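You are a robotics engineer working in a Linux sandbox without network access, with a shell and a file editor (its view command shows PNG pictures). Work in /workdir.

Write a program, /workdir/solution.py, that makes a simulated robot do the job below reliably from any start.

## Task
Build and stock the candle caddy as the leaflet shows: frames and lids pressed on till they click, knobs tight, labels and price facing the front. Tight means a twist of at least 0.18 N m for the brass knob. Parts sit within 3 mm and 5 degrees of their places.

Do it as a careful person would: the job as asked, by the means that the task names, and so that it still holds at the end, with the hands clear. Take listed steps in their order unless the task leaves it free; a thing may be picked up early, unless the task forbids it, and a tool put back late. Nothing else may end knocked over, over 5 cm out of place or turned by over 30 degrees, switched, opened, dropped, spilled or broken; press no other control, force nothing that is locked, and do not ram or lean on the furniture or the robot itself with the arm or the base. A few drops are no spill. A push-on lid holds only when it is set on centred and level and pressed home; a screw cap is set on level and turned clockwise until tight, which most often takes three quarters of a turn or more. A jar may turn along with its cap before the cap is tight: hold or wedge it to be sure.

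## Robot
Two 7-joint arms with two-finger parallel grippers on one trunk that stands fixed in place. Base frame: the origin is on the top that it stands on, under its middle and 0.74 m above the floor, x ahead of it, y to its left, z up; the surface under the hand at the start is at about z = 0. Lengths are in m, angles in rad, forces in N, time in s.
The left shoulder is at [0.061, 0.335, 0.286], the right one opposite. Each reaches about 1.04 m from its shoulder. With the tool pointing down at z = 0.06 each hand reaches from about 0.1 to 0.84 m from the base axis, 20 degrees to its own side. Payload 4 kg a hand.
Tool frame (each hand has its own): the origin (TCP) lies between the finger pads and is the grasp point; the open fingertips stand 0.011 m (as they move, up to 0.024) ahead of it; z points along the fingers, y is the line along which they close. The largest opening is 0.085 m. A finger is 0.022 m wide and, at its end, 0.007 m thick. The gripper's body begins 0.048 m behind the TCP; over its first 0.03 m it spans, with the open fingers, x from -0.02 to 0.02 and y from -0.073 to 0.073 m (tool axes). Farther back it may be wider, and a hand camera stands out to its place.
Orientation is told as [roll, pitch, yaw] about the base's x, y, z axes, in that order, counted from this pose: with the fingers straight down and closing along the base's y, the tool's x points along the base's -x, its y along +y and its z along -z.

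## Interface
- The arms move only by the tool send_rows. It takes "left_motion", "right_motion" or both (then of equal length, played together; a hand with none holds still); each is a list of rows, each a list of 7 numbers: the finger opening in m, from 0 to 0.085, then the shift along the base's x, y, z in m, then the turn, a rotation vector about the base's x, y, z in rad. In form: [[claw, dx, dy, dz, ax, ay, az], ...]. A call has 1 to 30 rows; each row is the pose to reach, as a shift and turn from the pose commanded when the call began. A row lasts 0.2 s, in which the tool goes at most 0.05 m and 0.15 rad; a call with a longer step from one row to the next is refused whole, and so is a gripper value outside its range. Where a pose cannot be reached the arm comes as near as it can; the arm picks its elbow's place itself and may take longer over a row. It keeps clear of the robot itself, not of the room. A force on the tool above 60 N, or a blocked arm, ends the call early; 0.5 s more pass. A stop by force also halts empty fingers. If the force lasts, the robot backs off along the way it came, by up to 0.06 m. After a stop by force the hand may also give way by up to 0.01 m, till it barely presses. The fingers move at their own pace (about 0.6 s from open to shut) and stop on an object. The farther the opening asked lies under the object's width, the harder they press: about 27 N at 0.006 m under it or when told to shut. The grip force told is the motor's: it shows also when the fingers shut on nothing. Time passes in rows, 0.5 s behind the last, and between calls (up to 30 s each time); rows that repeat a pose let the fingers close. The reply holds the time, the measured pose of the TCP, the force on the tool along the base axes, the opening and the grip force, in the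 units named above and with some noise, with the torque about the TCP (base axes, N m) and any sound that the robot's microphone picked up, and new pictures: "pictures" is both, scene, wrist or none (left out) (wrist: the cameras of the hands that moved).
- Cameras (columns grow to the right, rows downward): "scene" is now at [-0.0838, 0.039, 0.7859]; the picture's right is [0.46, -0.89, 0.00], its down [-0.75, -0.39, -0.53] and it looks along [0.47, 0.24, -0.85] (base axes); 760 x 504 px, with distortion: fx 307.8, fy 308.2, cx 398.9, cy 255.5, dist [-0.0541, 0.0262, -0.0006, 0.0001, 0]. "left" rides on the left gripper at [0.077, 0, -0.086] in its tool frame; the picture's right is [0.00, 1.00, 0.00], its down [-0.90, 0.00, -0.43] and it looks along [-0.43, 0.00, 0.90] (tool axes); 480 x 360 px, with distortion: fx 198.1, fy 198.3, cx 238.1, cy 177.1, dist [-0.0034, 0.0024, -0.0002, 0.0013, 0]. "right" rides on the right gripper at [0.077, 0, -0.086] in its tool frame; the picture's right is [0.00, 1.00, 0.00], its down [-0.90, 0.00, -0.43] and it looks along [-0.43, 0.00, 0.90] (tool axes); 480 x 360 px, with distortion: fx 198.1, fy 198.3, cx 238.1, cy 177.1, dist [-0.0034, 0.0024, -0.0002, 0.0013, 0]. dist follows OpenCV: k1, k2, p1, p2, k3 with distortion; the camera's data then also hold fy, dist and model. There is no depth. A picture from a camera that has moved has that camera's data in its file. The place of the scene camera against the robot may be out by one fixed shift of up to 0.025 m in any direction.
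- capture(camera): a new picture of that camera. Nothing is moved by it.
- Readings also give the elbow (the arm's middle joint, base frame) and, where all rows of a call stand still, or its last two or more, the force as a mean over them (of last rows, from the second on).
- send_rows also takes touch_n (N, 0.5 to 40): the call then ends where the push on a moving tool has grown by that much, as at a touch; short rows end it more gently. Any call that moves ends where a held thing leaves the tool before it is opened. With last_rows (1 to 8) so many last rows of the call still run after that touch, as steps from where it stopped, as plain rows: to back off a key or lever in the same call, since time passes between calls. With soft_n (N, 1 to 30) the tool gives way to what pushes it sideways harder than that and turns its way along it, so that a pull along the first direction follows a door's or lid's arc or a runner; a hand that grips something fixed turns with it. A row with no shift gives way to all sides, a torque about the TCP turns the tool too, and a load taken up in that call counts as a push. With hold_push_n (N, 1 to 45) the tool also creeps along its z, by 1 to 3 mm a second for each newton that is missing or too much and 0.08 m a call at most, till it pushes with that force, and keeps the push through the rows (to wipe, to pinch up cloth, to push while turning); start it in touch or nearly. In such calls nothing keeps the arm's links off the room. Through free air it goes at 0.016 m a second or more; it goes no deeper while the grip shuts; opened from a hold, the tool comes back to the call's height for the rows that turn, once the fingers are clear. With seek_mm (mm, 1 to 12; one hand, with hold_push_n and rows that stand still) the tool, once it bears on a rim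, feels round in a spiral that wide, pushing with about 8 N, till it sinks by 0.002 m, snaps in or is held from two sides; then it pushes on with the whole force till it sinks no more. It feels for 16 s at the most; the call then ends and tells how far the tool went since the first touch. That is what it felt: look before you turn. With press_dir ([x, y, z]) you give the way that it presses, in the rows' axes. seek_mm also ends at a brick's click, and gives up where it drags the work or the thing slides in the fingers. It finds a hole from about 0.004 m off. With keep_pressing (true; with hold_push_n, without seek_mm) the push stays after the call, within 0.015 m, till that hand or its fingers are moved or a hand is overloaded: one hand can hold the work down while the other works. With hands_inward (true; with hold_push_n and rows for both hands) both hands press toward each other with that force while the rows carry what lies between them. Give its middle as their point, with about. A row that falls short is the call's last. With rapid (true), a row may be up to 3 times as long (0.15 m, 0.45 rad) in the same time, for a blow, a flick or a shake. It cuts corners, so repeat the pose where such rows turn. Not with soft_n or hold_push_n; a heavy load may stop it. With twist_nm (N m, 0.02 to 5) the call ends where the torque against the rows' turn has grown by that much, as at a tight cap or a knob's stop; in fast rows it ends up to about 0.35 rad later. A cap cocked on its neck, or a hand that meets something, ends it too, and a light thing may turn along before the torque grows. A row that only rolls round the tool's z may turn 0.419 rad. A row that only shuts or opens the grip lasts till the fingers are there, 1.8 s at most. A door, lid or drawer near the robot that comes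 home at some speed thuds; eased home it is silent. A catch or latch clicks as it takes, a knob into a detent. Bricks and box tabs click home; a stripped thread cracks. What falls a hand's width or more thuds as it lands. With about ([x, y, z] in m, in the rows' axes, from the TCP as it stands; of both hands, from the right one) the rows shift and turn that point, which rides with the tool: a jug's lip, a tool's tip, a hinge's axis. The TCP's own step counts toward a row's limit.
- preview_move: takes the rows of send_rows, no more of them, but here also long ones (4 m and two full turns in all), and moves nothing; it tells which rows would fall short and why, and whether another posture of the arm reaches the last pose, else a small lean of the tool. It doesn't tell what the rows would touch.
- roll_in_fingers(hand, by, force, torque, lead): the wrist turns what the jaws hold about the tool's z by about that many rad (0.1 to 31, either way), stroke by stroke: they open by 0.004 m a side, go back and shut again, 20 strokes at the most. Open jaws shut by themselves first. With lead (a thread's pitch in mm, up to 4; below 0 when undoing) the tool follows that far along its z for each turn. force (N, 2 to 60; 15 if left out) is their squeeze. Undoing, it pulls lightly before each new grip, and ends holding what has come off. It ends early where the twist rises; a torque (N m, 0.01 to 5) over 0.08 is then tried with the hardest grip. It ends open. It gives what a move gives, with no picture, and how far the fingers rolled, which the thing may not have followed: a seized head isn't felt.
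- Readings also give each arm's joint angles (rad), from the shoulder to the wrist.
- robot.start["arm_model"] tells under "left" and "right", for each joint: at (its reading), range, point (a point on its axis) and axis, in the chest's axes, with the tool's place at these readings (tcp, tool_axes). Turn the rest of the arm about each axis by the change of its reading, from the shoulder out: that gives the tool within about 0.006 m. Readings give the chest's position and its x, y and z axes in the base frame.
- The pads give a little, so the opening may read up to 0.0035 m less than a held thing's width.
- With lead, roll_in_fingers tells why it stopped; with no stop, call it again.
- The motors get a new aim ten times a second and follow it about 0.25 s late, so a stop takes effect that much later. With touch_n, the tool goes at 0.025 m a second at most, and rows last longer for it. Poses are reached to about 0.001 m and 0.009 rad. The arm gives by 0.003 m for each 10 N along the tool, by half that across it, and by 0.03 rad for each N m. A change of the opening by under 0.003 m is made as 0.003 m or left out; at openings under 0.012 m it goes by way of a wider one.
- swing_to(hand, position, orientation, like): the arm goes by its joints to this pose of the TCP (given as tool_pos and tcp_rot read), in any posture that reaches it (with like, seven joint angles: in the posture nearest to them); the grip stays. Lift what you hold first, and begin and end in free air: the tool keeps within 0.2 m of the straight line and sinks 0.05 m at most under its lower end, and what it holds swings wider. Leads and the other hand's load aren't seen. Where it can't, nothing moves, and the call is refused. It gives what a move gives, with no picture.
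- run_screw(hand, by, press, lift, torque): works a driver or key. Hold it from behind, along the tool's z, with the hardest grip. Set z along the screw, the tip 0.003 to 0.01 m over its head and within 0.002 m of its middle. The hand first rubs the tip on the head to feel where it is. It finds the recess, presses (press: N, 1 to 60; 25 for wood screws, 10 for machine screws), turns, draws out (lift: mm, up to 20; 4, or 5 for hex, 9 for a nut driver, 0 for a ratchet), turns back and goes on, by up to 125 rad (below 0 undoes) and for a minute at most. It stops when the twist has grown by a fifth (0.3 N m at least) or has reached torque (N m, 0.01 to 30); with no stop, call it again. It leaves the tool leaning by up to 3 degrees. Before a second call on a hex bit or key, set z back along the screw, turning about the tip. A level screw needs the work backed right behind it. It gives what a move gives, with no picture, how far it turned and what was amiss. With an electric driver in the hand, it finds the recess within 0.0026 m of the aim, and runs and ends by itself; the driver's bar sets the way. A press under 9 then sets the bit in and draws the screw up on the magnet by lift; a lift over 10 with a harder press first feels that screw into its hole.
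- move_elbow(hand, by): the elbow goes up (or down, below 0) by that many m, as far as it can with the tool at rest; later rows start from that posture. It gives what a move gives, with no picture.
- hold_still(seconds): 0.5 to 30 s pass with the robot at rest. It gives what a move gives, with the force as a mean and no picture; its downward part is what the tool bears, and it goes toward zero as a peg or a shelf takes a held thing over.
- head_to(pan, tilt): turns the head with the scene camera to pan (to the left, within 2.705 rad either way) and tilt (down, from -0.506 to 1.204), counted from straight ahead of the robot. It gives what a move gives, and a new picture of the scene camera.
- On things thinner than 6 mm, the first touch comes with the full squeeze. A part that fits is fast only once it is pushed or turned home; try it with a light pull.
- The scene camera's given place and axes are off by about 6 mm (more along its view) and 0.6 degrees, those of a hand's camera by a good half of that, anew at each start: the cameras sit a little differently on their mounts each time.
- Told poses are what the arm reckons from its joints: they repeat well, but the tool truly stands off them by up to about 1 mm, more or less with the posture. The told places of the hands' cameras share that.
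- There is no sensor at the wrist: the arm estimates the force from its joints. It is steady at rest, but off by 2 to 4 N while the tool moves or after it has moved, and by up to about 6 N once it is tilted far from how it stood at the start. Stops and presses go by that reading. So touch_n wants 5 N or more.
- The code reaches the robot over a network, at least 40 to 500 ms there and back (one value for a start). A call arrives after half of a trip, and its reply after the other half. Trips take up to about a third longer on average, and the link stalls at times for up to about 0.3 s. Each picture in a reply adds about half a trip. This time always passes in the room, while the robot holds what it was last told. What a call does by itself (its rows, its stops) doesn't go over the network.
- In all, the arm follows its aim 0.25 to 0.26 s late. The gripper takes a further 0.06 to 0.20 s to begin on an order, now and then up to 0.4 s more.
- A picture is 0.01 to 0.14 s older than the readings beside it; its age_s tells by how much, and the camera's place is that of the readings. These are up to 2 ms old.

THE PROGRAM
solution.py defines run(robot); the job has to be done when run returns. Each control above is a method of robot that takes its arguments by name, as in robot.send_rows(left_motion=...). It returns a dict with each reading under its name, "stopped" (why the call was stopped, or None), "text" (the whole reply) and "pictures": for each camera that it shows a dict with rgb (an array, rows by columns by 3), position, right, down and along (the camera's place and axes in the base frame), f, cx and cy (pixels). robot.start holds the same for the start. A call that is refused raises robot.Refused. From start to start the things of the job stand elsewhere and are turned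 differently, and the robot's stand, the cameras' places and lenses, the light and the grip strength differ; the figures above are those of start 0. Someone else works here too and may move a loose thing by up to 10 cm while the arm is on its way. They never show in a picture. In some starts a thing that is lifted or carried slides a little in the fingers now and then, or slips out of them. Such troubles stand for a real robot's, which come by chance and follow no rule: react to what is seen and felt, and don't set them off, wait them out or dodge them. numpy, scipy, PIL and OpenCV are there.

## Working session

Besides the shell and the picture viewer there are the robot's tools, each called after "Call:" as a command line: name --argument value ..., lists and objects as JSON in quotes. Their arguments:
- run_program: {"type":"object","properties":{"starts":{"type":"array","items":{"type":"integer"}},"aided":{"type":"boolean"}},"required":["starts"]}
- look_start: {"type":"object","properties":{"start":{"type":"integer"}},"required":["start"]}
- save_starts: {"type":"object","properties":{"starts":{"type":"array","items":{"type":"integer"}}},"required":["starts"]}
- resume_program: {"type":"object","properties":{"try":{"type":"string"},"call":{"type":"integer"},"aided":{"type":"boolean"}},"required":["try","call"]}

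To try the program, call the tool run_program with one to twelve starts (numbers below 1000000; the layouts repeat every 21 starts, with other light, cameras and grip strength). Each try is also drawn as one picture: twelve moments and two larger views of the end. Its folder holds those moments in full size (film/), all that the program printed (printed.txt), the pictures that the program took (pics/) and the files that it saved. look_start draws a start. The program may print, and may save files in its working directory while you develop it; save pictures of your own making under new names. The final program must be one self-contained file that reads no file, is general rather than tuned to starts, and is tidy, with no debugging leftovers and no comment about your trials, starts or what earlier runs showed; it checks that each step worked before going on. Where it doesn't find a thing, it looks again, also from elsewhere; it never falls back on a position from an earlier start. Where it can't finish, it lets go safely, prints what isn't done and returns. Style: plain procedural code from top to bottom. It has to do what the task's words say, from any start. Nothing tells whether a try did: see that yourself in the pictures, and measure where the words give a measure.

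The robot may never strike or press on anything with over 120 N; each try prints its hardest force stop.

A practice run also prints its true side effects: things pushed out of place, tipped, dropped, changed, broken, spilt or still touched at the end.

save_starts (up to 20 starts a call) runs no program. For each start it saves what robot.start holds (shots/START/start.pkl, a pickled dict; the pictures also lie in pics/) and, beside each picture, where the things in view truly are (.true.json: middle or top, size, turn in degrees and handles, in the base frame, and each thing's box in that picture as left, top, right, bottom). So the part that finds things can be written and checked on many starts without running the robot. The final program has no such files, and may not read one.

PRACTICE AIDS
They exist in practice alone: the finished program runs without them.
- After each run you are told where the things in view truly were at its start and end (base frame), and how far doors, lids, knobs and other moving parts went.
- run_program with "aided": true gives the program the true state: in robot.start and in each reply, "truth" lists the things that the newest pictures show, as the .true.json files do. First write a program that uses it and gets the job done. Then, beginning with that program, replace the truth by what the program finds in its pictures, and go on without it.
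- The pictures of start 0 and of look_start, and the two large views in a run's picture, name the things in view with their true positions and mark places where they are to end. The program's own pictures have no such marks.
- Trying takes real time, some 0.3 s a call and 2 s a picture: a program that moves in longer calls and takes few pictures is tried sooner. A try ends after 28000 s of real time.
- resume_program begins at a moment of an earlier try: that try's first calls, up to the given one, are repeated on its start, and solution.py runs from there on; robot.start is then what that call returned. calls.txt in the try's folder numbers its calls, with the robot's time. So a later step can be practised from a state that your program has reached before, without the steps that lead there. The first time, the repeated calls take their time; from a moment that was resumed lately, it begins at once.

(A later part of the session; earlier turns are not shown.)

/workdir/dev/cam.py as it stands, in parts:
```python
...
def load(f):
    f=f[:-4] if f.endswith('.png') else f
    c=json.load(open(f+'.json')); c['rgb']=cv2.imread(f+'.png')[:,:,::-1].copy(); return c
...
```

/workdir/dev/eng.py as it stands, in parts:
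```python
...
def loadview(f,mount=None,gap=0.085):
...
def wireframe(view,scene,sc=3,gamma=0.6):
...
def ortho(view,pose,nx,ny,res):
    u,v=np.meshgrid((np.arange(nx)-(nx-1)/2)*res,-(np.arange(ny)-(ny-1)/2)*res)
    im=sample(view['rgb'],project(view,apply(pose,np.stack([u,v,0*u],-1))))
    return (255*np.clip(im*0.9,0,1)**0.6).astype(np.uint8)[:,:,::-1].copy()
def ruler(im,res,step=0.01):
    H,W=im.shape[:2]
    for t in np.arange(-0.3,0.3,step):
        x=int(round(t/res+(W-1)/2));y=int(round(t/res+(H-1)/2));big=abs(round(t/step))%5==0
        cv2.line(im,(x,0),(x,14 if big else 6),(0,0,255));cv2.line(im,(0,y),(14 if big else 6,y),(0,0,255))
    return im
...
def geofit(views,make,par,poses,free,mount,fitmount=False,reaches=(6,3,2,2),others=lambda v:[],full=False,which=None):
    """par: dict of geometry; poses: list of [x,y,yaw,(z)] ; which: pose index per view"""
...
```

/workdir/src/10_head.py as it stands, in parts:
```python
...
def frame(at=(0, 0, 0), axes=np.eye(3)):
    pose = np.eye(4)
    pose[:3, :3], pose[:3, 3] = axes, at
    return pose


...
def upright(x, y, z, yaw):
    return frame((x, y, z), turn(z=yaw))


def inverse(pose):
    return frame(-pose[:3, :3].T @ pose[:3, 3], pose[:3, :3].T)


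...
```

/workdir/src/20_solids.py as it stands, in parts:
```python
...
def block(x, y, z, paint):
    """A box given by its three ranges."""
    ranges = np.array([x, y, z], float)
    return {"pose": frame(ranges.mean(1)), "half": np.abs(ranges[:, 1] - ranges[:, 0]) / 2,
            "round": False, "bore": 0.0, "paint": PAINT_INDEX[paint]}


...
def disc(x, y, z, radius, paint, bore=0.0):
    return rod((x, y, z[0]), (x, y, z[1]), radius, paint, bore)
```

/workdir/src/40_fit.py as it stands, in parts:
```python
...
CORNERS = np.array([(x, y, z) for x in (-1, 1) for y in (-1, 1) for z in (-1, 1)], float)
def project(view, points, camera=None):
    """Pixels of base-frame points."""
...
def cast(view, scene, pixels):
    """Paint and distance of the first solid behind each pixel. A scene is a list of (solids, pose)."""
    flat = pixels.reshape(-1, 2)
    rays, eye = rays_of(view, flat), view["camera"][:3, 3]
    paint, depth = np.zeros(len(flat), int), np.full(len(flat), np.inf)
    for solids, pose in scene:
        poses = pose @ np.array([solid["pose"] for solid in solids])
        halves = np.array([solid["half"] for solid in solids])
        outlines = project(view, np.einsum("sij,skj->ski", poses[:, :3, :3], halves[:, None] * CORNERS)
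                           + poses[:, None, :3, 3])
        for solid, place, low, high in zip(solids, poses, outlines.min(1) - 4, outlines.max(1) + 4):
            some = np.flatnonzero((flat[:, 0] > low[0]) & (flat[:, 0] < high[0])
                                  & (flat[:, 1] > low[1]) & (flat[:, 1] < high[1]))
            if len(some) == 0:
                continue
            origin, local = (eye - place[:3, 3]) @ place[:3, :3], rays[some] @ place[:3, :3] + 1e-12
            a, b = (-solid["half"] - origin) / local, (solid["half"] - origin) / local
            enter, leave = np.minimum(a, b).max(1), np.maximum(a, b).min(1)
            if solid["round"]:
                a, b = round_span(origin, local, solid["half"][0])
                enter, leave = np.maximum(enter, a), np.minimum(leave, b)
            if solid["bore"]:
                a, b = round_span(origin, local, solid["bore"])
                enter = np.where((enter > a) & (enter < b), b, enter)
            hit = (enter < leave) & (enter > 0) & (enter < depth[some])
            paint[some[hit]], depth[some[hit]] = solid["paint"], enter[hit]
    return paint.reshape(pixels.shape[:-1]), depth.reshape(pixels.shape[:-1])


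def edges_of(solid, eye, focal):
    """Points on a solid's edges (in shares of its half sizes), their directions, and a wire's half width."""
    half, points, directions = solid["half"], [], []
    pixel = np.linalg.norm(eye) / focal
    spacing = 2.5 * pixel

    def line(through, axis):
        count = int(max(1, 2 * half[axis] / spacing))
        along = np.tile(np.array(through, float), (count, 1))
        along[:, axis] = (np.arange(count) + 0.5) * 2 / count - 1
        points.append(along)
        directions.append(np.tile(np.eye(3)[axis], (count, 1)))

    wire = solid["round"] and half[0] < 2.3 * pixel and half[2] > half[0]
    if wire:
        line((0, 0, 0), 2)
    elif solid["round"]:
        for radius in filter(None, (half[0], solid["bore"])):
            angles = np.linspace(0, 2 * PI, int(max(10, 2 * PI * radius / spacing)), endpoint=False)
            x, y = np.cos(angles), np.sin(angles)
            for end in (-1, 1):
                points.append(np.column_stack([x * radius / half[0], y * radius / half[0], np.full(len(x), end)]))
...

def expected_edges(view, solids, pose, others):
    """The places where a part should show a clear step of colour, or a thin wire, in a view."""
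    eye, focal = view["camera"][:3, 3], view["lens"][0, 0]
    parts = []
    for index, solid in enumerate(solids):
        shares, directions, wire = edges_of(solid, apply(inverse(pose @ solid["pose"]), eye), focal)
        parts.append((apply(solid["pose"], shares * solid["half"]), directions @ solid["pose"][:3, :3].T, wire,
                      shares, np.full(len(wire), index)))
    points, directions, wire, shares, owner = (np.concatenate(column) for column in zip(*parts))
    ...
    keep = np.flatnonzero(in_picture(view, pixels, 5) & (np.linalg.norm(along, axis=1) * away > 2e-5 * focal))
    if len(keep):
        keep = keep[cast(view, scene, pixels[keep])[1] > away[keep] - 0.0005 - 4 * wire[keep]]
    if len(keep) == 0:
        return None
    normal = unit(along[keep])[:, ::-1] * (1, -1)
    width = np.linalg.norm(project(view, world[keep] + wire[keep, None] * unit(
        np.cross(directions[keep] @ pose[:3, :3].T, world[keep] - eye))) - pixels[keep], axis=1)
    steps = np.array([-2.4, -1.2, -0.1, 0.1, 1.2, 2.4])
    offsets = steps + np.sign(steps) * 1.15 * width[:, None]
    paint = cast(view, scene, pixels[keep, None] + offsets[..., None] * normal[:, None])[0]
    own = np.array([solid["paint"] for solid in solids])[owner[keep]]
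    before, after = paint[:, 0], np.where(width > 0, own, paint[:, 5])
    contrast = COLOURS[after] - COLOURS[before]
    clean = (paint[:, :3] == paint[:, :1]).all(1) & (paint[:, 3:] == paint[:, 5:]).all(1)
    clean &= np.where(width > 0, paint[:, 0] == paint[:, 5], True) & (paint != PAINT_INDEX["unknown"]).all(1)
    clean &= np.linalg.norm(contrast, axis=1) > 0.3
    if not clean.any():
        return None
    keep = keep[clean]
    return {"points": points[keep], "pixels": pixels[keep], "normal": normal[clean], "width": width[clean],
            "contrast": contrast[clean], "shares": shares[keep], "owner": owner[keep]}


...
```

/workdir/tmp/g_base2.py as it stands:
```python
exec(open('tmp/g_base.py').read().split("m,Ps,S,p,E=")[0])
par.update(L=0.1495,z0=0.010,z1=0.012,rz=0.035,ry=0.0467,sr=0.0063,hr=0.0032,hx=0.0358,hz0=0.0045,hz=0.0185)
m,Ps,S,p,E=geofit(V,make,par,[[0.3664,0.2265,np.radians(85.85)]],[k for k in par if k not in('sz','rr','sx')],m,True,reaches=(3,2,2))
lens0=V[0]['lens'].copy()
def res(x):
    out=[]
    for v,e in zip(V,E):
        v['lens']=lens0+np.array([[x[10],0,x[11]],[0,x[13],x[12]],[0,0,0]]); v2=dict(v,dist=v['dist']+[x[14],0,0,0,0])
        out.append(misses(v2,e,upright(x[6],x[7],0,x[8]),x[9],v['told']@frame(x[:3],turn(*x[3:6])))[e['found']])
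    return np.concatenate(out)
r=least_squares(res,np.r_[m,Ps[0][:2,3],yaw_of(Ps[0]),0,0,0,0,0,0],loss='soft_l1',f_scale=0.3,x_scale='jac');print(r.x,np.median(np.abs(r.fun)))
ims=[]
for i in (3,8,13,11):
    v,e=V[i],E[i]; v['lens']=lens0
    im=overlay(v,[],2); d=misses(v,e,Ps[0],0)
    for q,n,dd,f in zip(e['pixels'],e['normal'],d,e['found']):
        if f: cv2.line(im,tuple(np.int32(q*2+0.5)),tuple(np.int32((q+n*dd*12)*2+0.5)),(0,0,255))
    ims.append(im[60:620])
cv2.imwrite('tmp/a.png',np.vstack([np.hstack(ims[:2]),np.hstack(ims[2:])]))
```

View /workdir/tmp/a.png

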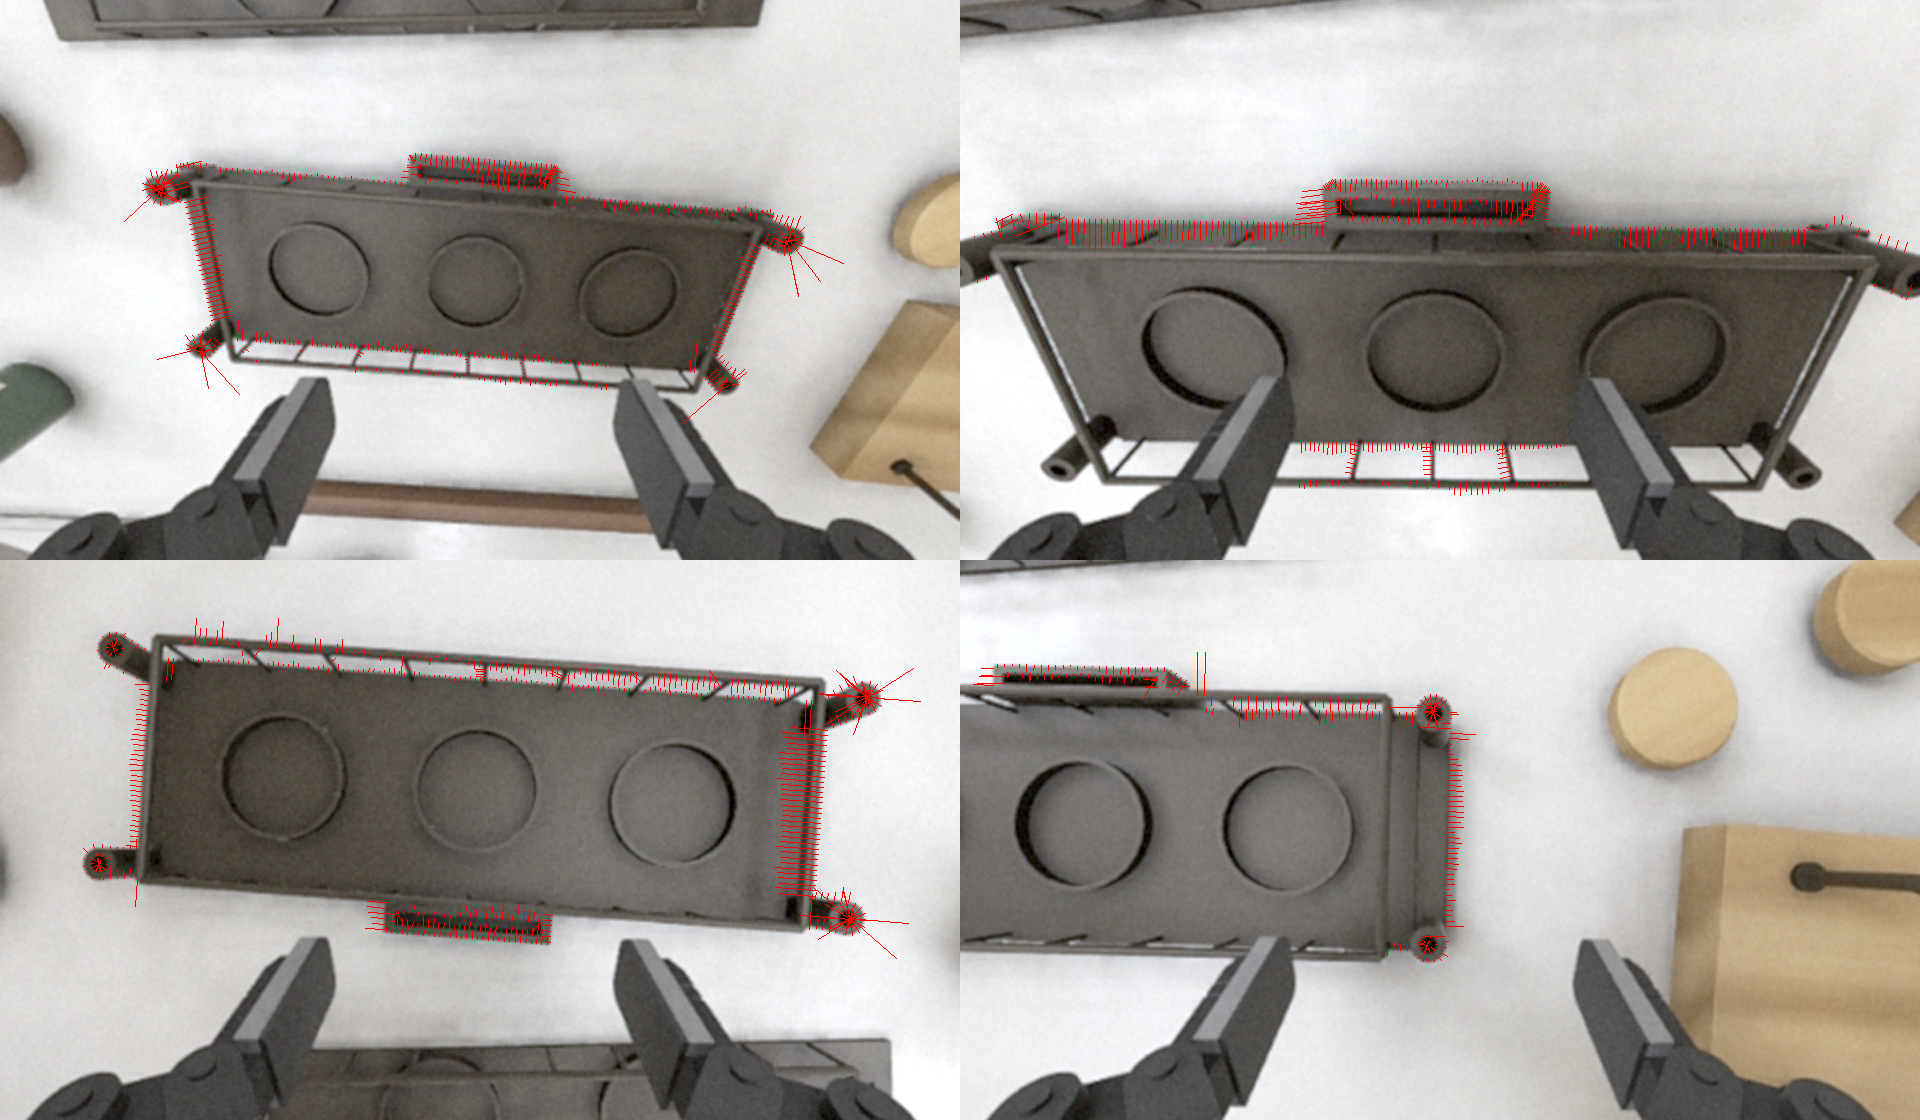

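```bash
cd /workdir; python3 - <<'E'
import re
s=open('src/40_fit.py').read()
old=s[s.index('    wire = solid["round"] and half[0] < 2.3'):s.index('def expected_edges')]
new='''    if solid["round"]:
        for radius in (r for r in (half[0], solid["bore"]) if r > 2 * pixel):
            angles = np.linspace(0, 2 * PI, int(max(10, 2 * PI * radius / spacing)), endpoint=False)
            x, y = np.cos(angles), np.sin(angles)
            for end in (-1, 1):
                points.append(np.column_stack([x * radius / half[0], y * radius / half[0], np.full(len(x), end)]))
                directions.append(np.column_stack([-y, x, np.zeros(len(x))]))
        for side in (-1, 1):
            angle = np.arctan2(eye[1], eye[0]) + side * np.arccos(min(1, half[0] / np.hypot(*eye[:2])))
            line((np.cos(angle), np.sin(angle), 0), 2)
    else:
        for axis in range(3):
            for corner in CORNERS[CORNERS[:, axis] > 0]:
                line(corner, axis)
    steps = sum(map(len, points))
    if solid["round"] and half[0] < min(2.5 * pixel, half[2]):
        line((0, 0, 0), 2)
    points = np.vstack(points)
    return points, np.vstack(directions), np.where(np.arange(len(points)) < steps, 0.0, half[0])


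'''
s=s.replace(old,new)
s=s.replace('steps = np.array([-2.4, -1.2, -0.1, 0.1, 1.2, 2.4])','steps = np.array([-3.0, -2.0, -1.0, -0.1, 0.1, 1.0, 2.0, 3.0])')
s=s.replace('paint[:, 5])\n    contrast','paint[:, -1])\n    contrast').replace('(paint[:, :3] == paint[:, :1]).all(1) & (paint[:, 3:] == paint[:, 5:]).all(1)','(paint[:, :4] == paint[:, :1]).all(1) & (paint[:, 4:] == paint[:, -1:]).all(1)').replace('paint[:, 0] == paint[:, 5], True)','paint[:, 0] == paint[:, -1], True)')
open('src/40_fit.py','w').write(s)
E
sed -i "s/hz=0.0185)/hz=0.018,fz1=0.0135,L=0.14)/; s/L=0.1495,//; s/not in('sz','rr','sx')/not in('sz','sx','L')/" tmp/g_base2.py; python3 tmp/g_base2.py
```

```text
mount [ 0.0011 -0.0042  0.0002  0.0016 -0.0017 -0.0047] swell -0.112 poses [0.3665 0.2261 1.4985] mad 0.21359262786422048 10155
{'W': 50.19, 'z0': 9.85, 'z1': 11.62, 'rx': 128.05, 'ry': 47.01, 'rz': 34.62, 'rr': 1.89, 'bx': 128.06, 'sy': 42.03, 'sr': 6.21, 'hr': 3.22, 'hx': 35.8, 'hy': 64.08, 'hz0': 4.2, 'hz': 17.94, 'gx': 31.49, 'gy0': 60.58, 'gy1': 54.65, 'fx': 151.88, 'fy': 49.79, 'fz0': 0.39, 'fz1': 10.63}
[ 0.0018 -0.0043  0.0005  0.0041 -0.0006 -0.0046  0.3665  0.2261  1.4981 -0.1138 -0.3711  1.0517 -0.603  -0.4468  0.0012] 0.20929779192762882
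```

View /workdir/tmp/a.png

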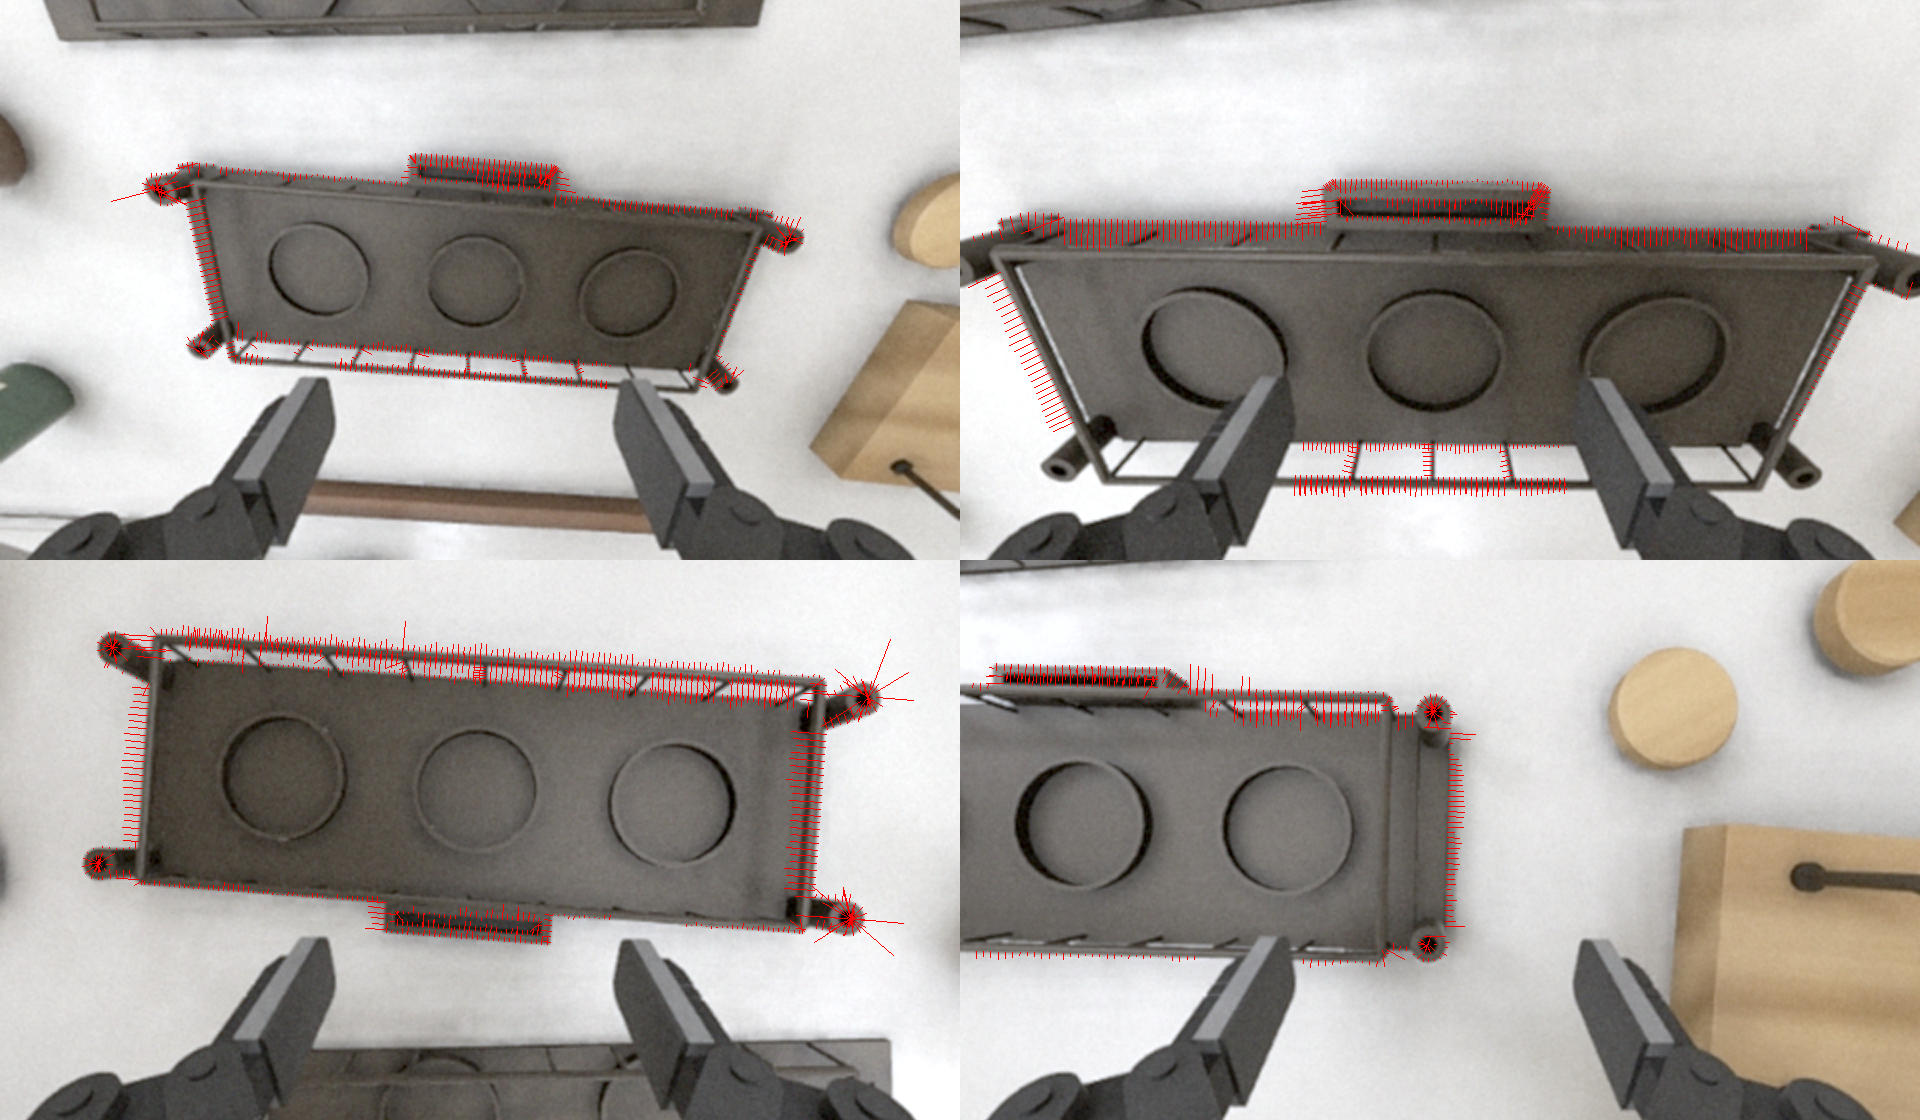

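```bash
cd /workdir; cat > tmp/g2.py <<'E'
import sys; sys.path.insert(0,'dev')
from eng import *
m=np.load('tmp/m0.npy')
def V6(*k): return [loadview(f'runs/006_start0/pics/{i:03d}_left',m) for i in k]
def V5(*k): return [loadview(f'runs/005_start0/pics/{i:03d}_left',m) for i in k]
E
cat > tmp/g3.py <<'E'
exec(open('tmp/g2.py').read())
def make(p):
    s=[block((-p['a'],p['a']),(-p['W'],p['W']),(0,p['z1']),'iron')]
    for i in(-1,1):
        s.append(block((i*p['b'],i*p['L']),(-p['W'],p['W']),(0,p['z1']),'iron'))
        r=p['rr']
        s.append(block((-p['rx']-r,p['rx']+r),(i*p['ry']-r,i*p['ry']+r),(p['rz']-r,p['rz']+r),'iron') if SQ else rod((-p['rx'],i*p['ry'],p['rz']),(p['rx'],i*p['ry'],p['rz']),p['rr'],'iron'))
        s.append(block((i*p['rx']-r,i*p['rx']+r),(-p['ry'],p['ry']),(p['rz']-r,p['rz']+r),'iron') if SQ else rod((i*p['rx'],-p['ry'],p['rz']),(i*p['rx'],p['ry'],p['rz']),p['rr'],'iron'))
        for k in range(9): s.append(disc(p['bx']*(k-4)/4,i*p['ry'],(p['z1'],p['rz']),0.0008,'iron'))
        for j in(-1,1):
            s.append(block((i*0.13,i*0.155),(j*p['c'],j*(p['W']-0.0002)),(0,p['z1']),'iron'))
    return s
par=dict(a=0.141,b=0.149,L=0.158,W=0.03,z1=0.002,rx=0.122,ry=0.028,rz=0.025,rr=0.0016,bx=0.122,c=0.009)
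V=V6(81,84,86,89,10,12,14,17,75)+V5(11,35,38,40)
for SQ in (0,1):
  _,Ps,S,p,E=geofit(V,make,par,[[0.513,0.259,np.radians(91)]],list(par),m,False,reaches=(6,4,3,2,2))
a=np.hstack([wireframe(V[i],[(S,Ps[0])])[200:700,300:1200] for i in (0,12)])
b=np.hstack([ruler(ortho(V[i],Ps[0]@frame((x,0,z)),450,450,res),res,0.005) for i,x,z,res in ((3,-0.145,0.002,0.0001),(11,0.05,0.008,0.0002),(3,-0.05,0.008,0.0002),(10,0.05,0.008,0.0002))])
def make(p):
    s=[block((-p['L'],p['L']),(-p['W'],p['W']),(0,p['H']),'walnut')]
    for i in(-1,1): s.append(disc(i*p['x'],0,(p['H']-1e-4,p['H']+5e-5),p['r'],'hole'))
    return s
par=dict(L=0.163,W=0.011,H=0.016,x=0.145,r=0.004)
V=V6(7,10,14,17)+V5(44,31)
_,Ps,S,p,E=geofit(V,make,par,[[0.18,0.222,np.radians(86)]],list(par),m,False,reaches=(6,4,3,2,2))
V=V6(93,95)
F=upright(0.29,-0.052,0,np.radians(82))@frame((0,0,0.13),np.array([[0,-1,0],[0,0,1],[-1,0,0]]).T)
c=np.hstack([ruler(ortho(v,F,600,1000,0.0003),0.0003) for v in V]+[ruler(ortho(V5(44)[0],Ps[0]@frame((0.145,0,0.016)),600,1000,0.0001),0.0001,0.005)])
cv2.imwrite('tmp/a.png',np.vstack([a,b,c]))
E
python3 tmp/g3.py
```

```text
mount [ 0.0011 -0.0041 -0.0001  0.0019 -0.002  -0.0045] swell -0.267 poses [0.5129 0.2586 1.5938] mad 0.407457451480967 4380
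{'a': 140.41, 'b': 149.38, 'L': 158.34, 'W': 29.01, 'z1': 3.35, 'rx': 120.52, 'ry': 27.88, 'rz': 25.37, 'rr': 2.03, 'bx': 120.14, 'c': 9.6}
mount [ 0.0011 -0.0041 -0.0001  0.0019 -0.002  -0.0045] swell -0.048 poses [0.5129 0.2587 1.5938] mad 0.3920315674831543 4072
{'a': 140.25, 'b': 149.78, 'L': 158.14, 'W': 28.83, 'z1': 3.26, 'rx': 120.7, 'ry': 28.13, 'rz': 25.09, 'rr': 1.36, 'bx': 120.0, 'c': 9.74}
mount [ 0.0011 -0.0041 -0.0001  0.0019 -0.002  -0.0045] swell -1.215 poses [0.1788 0.2216 1.4949] mad 0.3904624139027386 924
{'L': 163.51, 'W': 10.56, 'H': 17.82, 'x': 145.25, 'r': 5.92}
```

View /workdir/tmp/a.png

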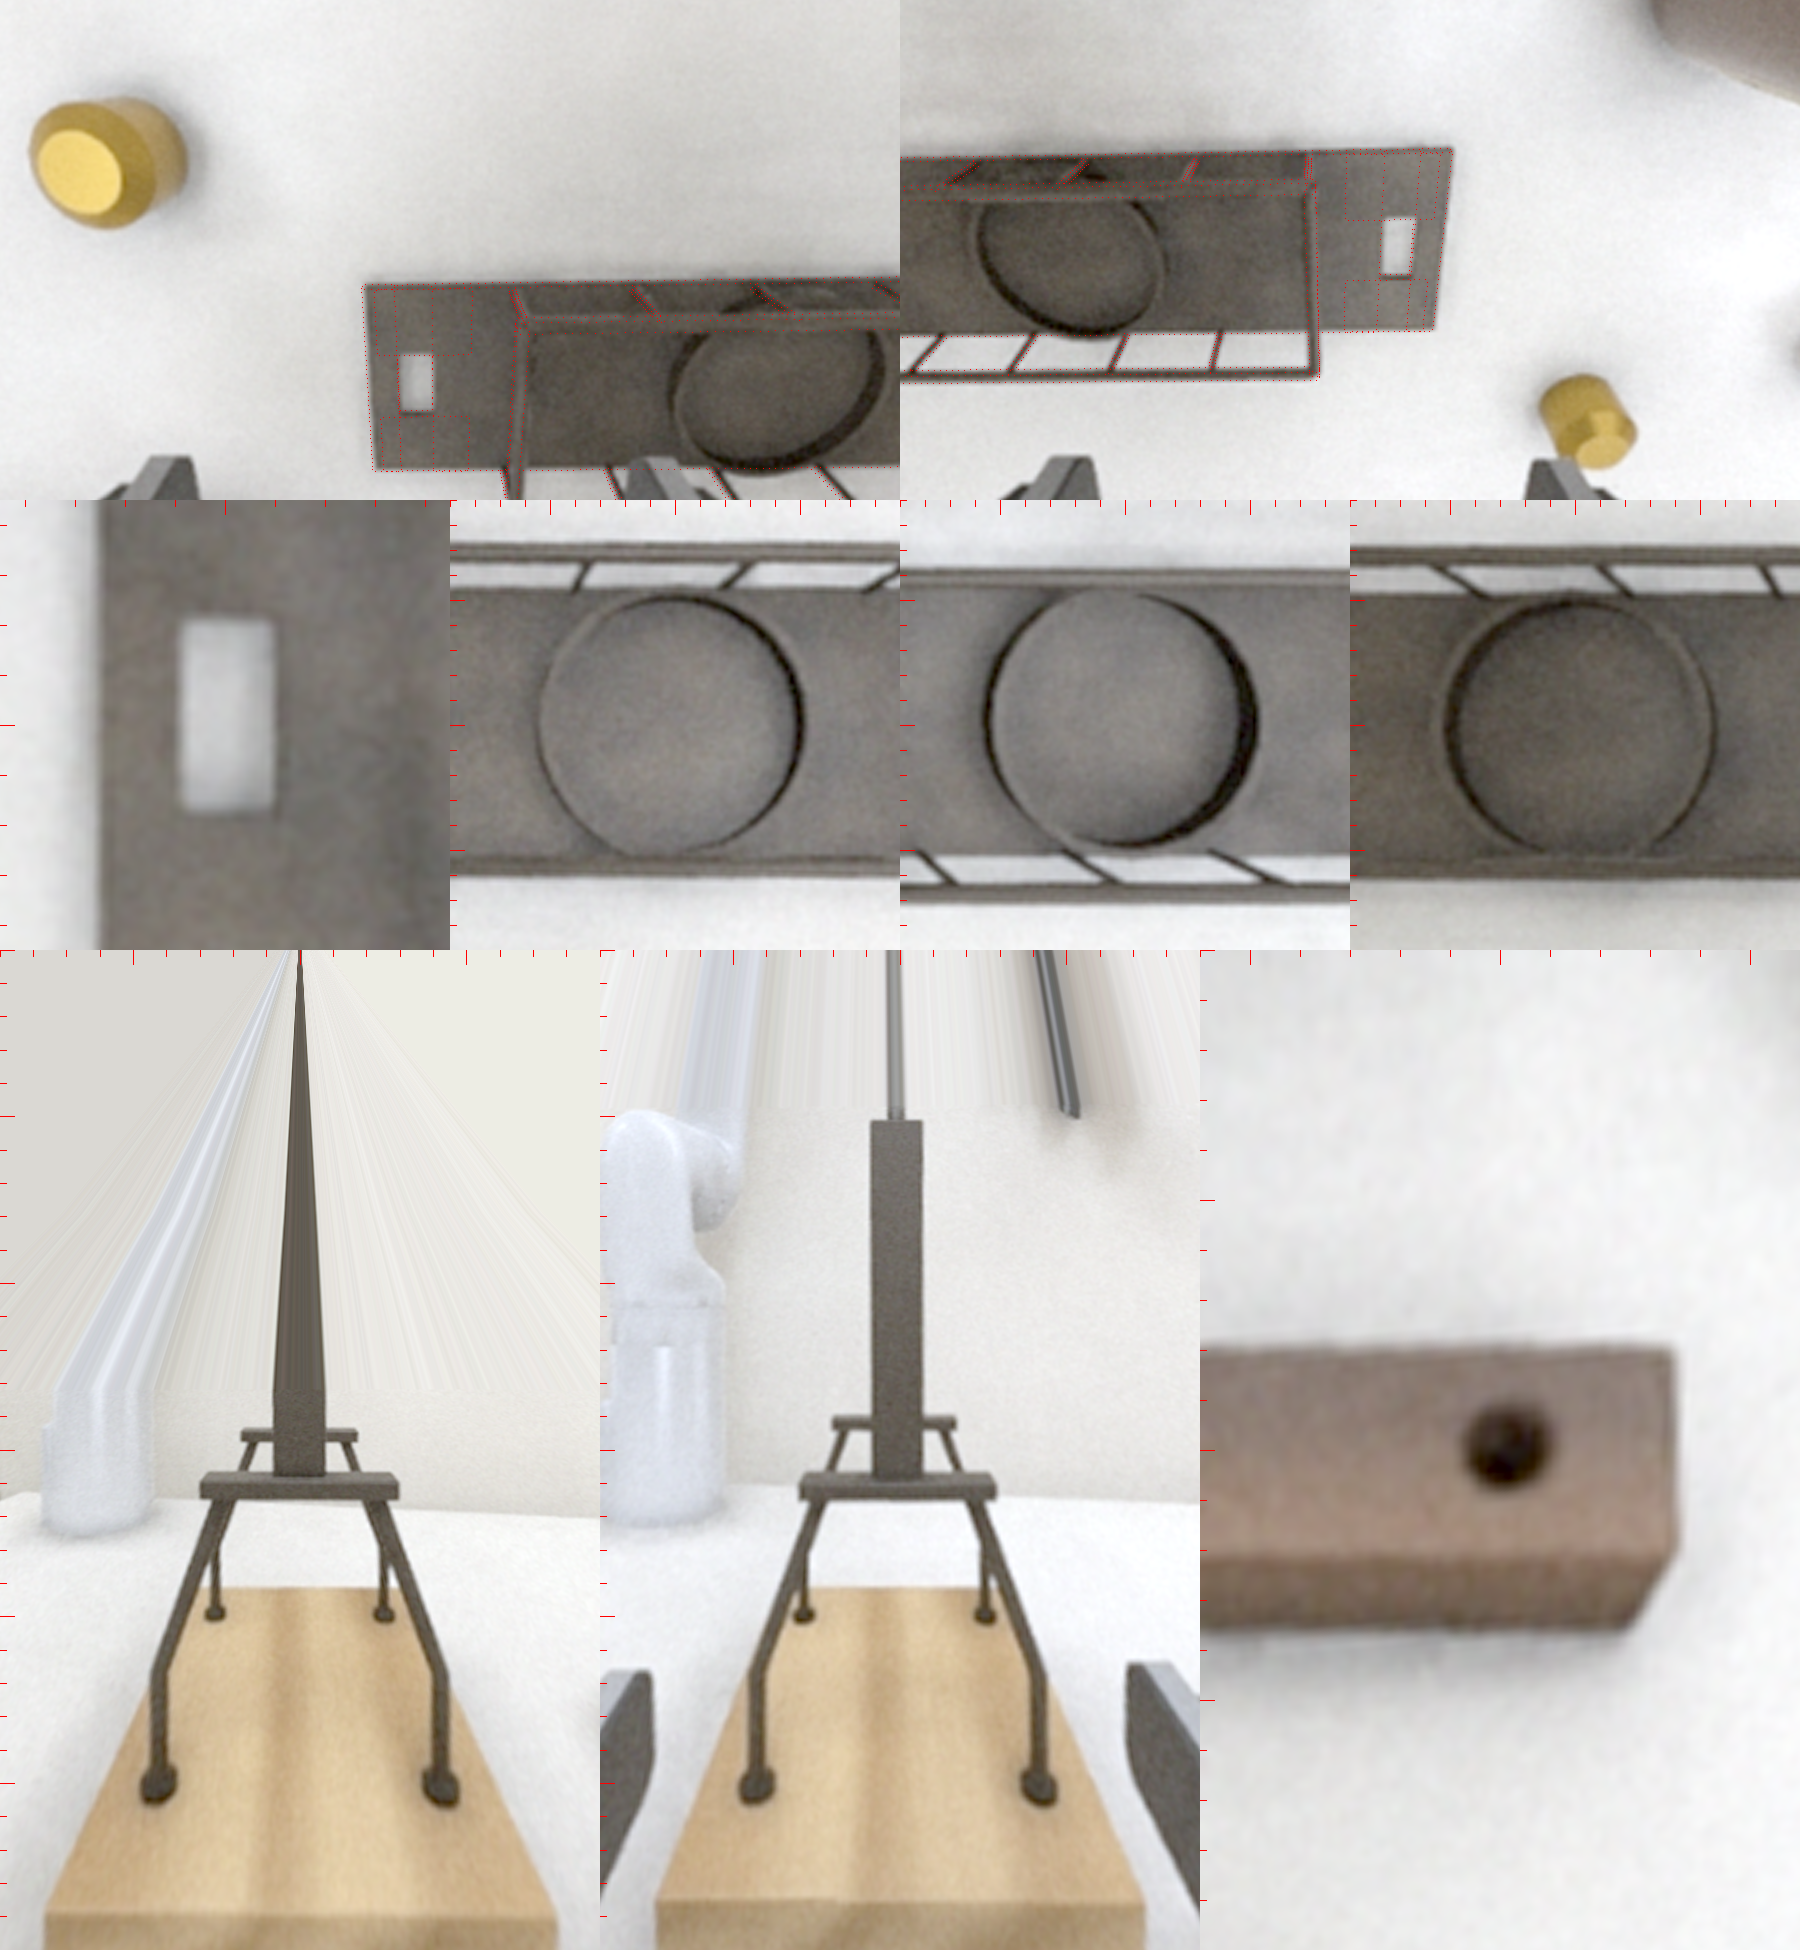

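```bash
cd /workdir
cat > tmp/g4.py <<'E'
exec(open('tmp/g2.py').read())
import pickle
for h in('left','right'):
    L=[]
    for s in range(20):
        d=pickle.load(open(f'shots/{s}/start.pkl','rb'));c=d['pictures'][h]
        T=frame(d[h+'_tool_pos'],Rotation.from_euler('xyz',d[h+'_tcp_rot']).as_matrix()@DOWN)
        M=inverse(T)@frame(c['position'],np.array([c['right'],c['down'],c['along']]).T);L.append(np.r_[M[:3,3],M[:3,2],M[:3,0],c['f'],c['cx'],c['cy']])
    print(np.mean(L,0),np.std(L,0))
ims=[]
def crop(v,scene,P,w=300,h=300):
    x,y=(project(v,P)*4).astype(int); im=cv2.copyMakeBorder(wireframe(v,scene,4),h,h,w,w,0); return im[y+h//2:y+h//2+h,x+w//2:x+w//2+w]
def make(p): return [disc(0,0,(0,p['H']),p['R'],'green',p['r']),disc(0,0,(0,p['w']),p['r']+1e-4,'wax')]
V=V5(15,17,20)
_,Ps,S,p,E=geofit(V,make,dict(H=0.062,R=0.0235,r=0.0205,w=0.047),[[0.421,0.565,0]],['R','r','w'],m,False,reaches=(4,3,2,2))
ims+=[crop(v,[(S,Ps[0])],(0.421,0.565,0.04)) for v in V]
def make(p): return [disc(0,0,(0,p['h']),p['R'],'brass'),disc(0,0,(0,p['H']),p['r'],'brass')]
V=V5(11,6,35,40,8)+V6(81)
_,Ps,S,p,E=geofit(V,make,dict(H=0.024,R=0.013,r=0.009,h=0.018),[[0.544,0.552,0]],['R','r','h'],m,False,reaches=(4,3,2,2))
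ims+=[crop(v,[(S,Ps[0])],(0.544,0.552,0.012)) for v in (V[0],V[1],V[3])]
def make(p): return [disc(0,0,(p['h'],p['H']),p['R'],'oak'),disc(0,0,(0,p['h']),p['r'],'oak')]
V=V6(66,78,93,95)+V5(26,29,31)
_,Ps,S,p,E=geofit(V,make,dict(H=0.017,R=0.0245,r=0.02,h=0.007),[[0.403,-0.022,0]],['R','h','H'],m,False,reaches=(4,3,2,2))
ims+=[crop(v,[(S,Ps[0])],(0.403,-0.022,0.012)) for v in (V[0],V[2],V[3])]
def make(p): return [block((-p['a'],p['a']),(-p['b'],p['b']),(0,p['h']),'oak'),block((-0.03,0.03),(-0.002,0.002),(0.006,0.04),'oak')]
V=V5(6,8,11,17,20)
_,Ps,S,p,E=geofit(V,make,dict(a=0.04,b=0.02,h=0.018),[[0.553,0.686,np.radians(111)]],['a','b','h'],m,False,reaches=(6,4,3,2,2))
ims+=[crop(v,[(S,Ps[0])],(0.553,0.686,0.02),450) for v in (V[0],V[2])]
def make(p): return [block((-p['a'],p['a']),(-p['b'],p['b']),(0,p['h']),'oak')]
V=V6(66,78,93,95,7,12)+V5(26,29,31)
_,Ps,S,p,E=geofit(V,make,dict(a=0.075,b=0.06,h=0.028),[[0.284,-0.0965,np.radians(82)]],['a','b','h'],m,False,reaches=(8,6,4,3,2,2))
rack=(S,Ps[0])
def make(p):
    s=[block((-p['t'],p['t']),(-p['w'],p['w']),(p['c1'],p['top']),'iron'),block((-p['ct'],p['ct']),(-p['cw'],p['cw']),(p['c0'],p['c1']),'iron'),disc(0,0,(p['top'],0.256),0.003,'unknown')]
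    for j in(-1,1):
        s+=[disc(0,j*p['y'],(0.006,p['k']),p['r'],'iron'),rod((0,j*p['y'],p['k']),(0,j*p['y2'],p['c0']),p['r'],'iron'),disc(0,j*p['y'],(0.028,p['col']),p['cr'],'iron')]
    return s
par=dict(t=0.003,w=0.008,c0=0.115,c1=0.121,top=0.229,ct=0.006,cw=0.03,y=0.042,k=0.062,r=0.0025,y2=0.0225,col=0.031,cr=0.005)
V=V6(66,78,93,95)+V5(26,29,31)
_,Ps,S,p,E=geofit(V,make,par,[[0.29,-0.052,np.radians(82)]],[k for k in par if k not in('t','ct')],m,False,reaches=(4,3,2,2),others=lambda v:[rack])
ims+=[crop(V[2],[(S,Ps[0]),rack],(0.29,-0.052,z),600) for z in(0.04,0.11)]+[crop(V[0],[(S,Ps[0]),rack],(0.33,-0.055,0.04),600)]
cv2.imwrite('tmp/a.png',np.vstack([np.hstack(ims[:6]),np.hstack(ims[6:11]),np.hstack(ims[11:])]))
E
python3 tmp/g4.py
```

```text
[  0.0768  -0.0002  -0.0864  -0.4305   0.0002   0.9026   0.0002   1.      -0.0001 198.1    238.1    177.1   ] [0.0005 0.0003 0.0002 0.001  0.001  0.0005 0.0009 0.     0.001  0.     0.     0.    ]
[  0.0766  -0.0001  -0.086   -0.4304  -0.       0.9026   0.0002   1.       0.0002 198.1    238.1    177.1   ] [0.0007 0.0005 0.0011 0.0013 0.0013 0.0006 0.0009 0.     0.0012 0.     0.     0.    ]
mount [ 0.0011 -0.0041 -0.0001  0.0019 -0.002  -0.0045] swell -0.086 poses [   0.4201    0.5648 3229.7285] mad 0.4381721895783923 319
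{'R': 23.4, 'r': 20.31, 'w': 48.81}
mount [ 0.0011 -0.0041 -0.0001  0.0019 -0.002  -0.0045] swell -2.078 poses [   0.5435    0.552  -357.8787] mad 0.43471309444105377 132
{'R': 14.51, 'r': 11.17, 'h': 20.89}
mount [ 0.0011 -0.0041 -0.0001  0.0019 -0.002  -0.0045] swell -0.081 poses [  0.4025  -0.022  534.0733] mad 0.34509858113107256 387
{'R': 24.89, 'h': 5.76, 'H': 15.97}
mount [ 0.0011 -0.0041 -0.0001  0.0019 -0.002  -0.0045] swell -0.935 poses [0.552  0.6858 1.9477] mad 0.23444072494730972 339
{'a': 41.53, 'b': 21.24, 'h': 15.41}
mount [ 0.0011 -0.0041 -0.0001  0.0019 -0.002  -0.0045] swell -1.191 poses [ 0.2838 -0.0966  1.4386] mad 0.24941489268481387 718
{'a': 74.81, 'b': 60.94, 'h': 29.48}
mount [ 0.0011 -0.0041 -0.0001  0.0019 -0.002  -0.0045] swell -0.489 poses [ 0.2893 -0.0531  1.4455] mad 0.3284008010515989 722
{'w': 8.18, 'c0': 116.02, 'c1': 121.92, 'top': 228.64, 'cw': 29.05, 'y': 42.39, 'k': 63.31, 'r': 3.1, 'y2': 22.38, 'col': 31.85, 'cr': 5.94}
```

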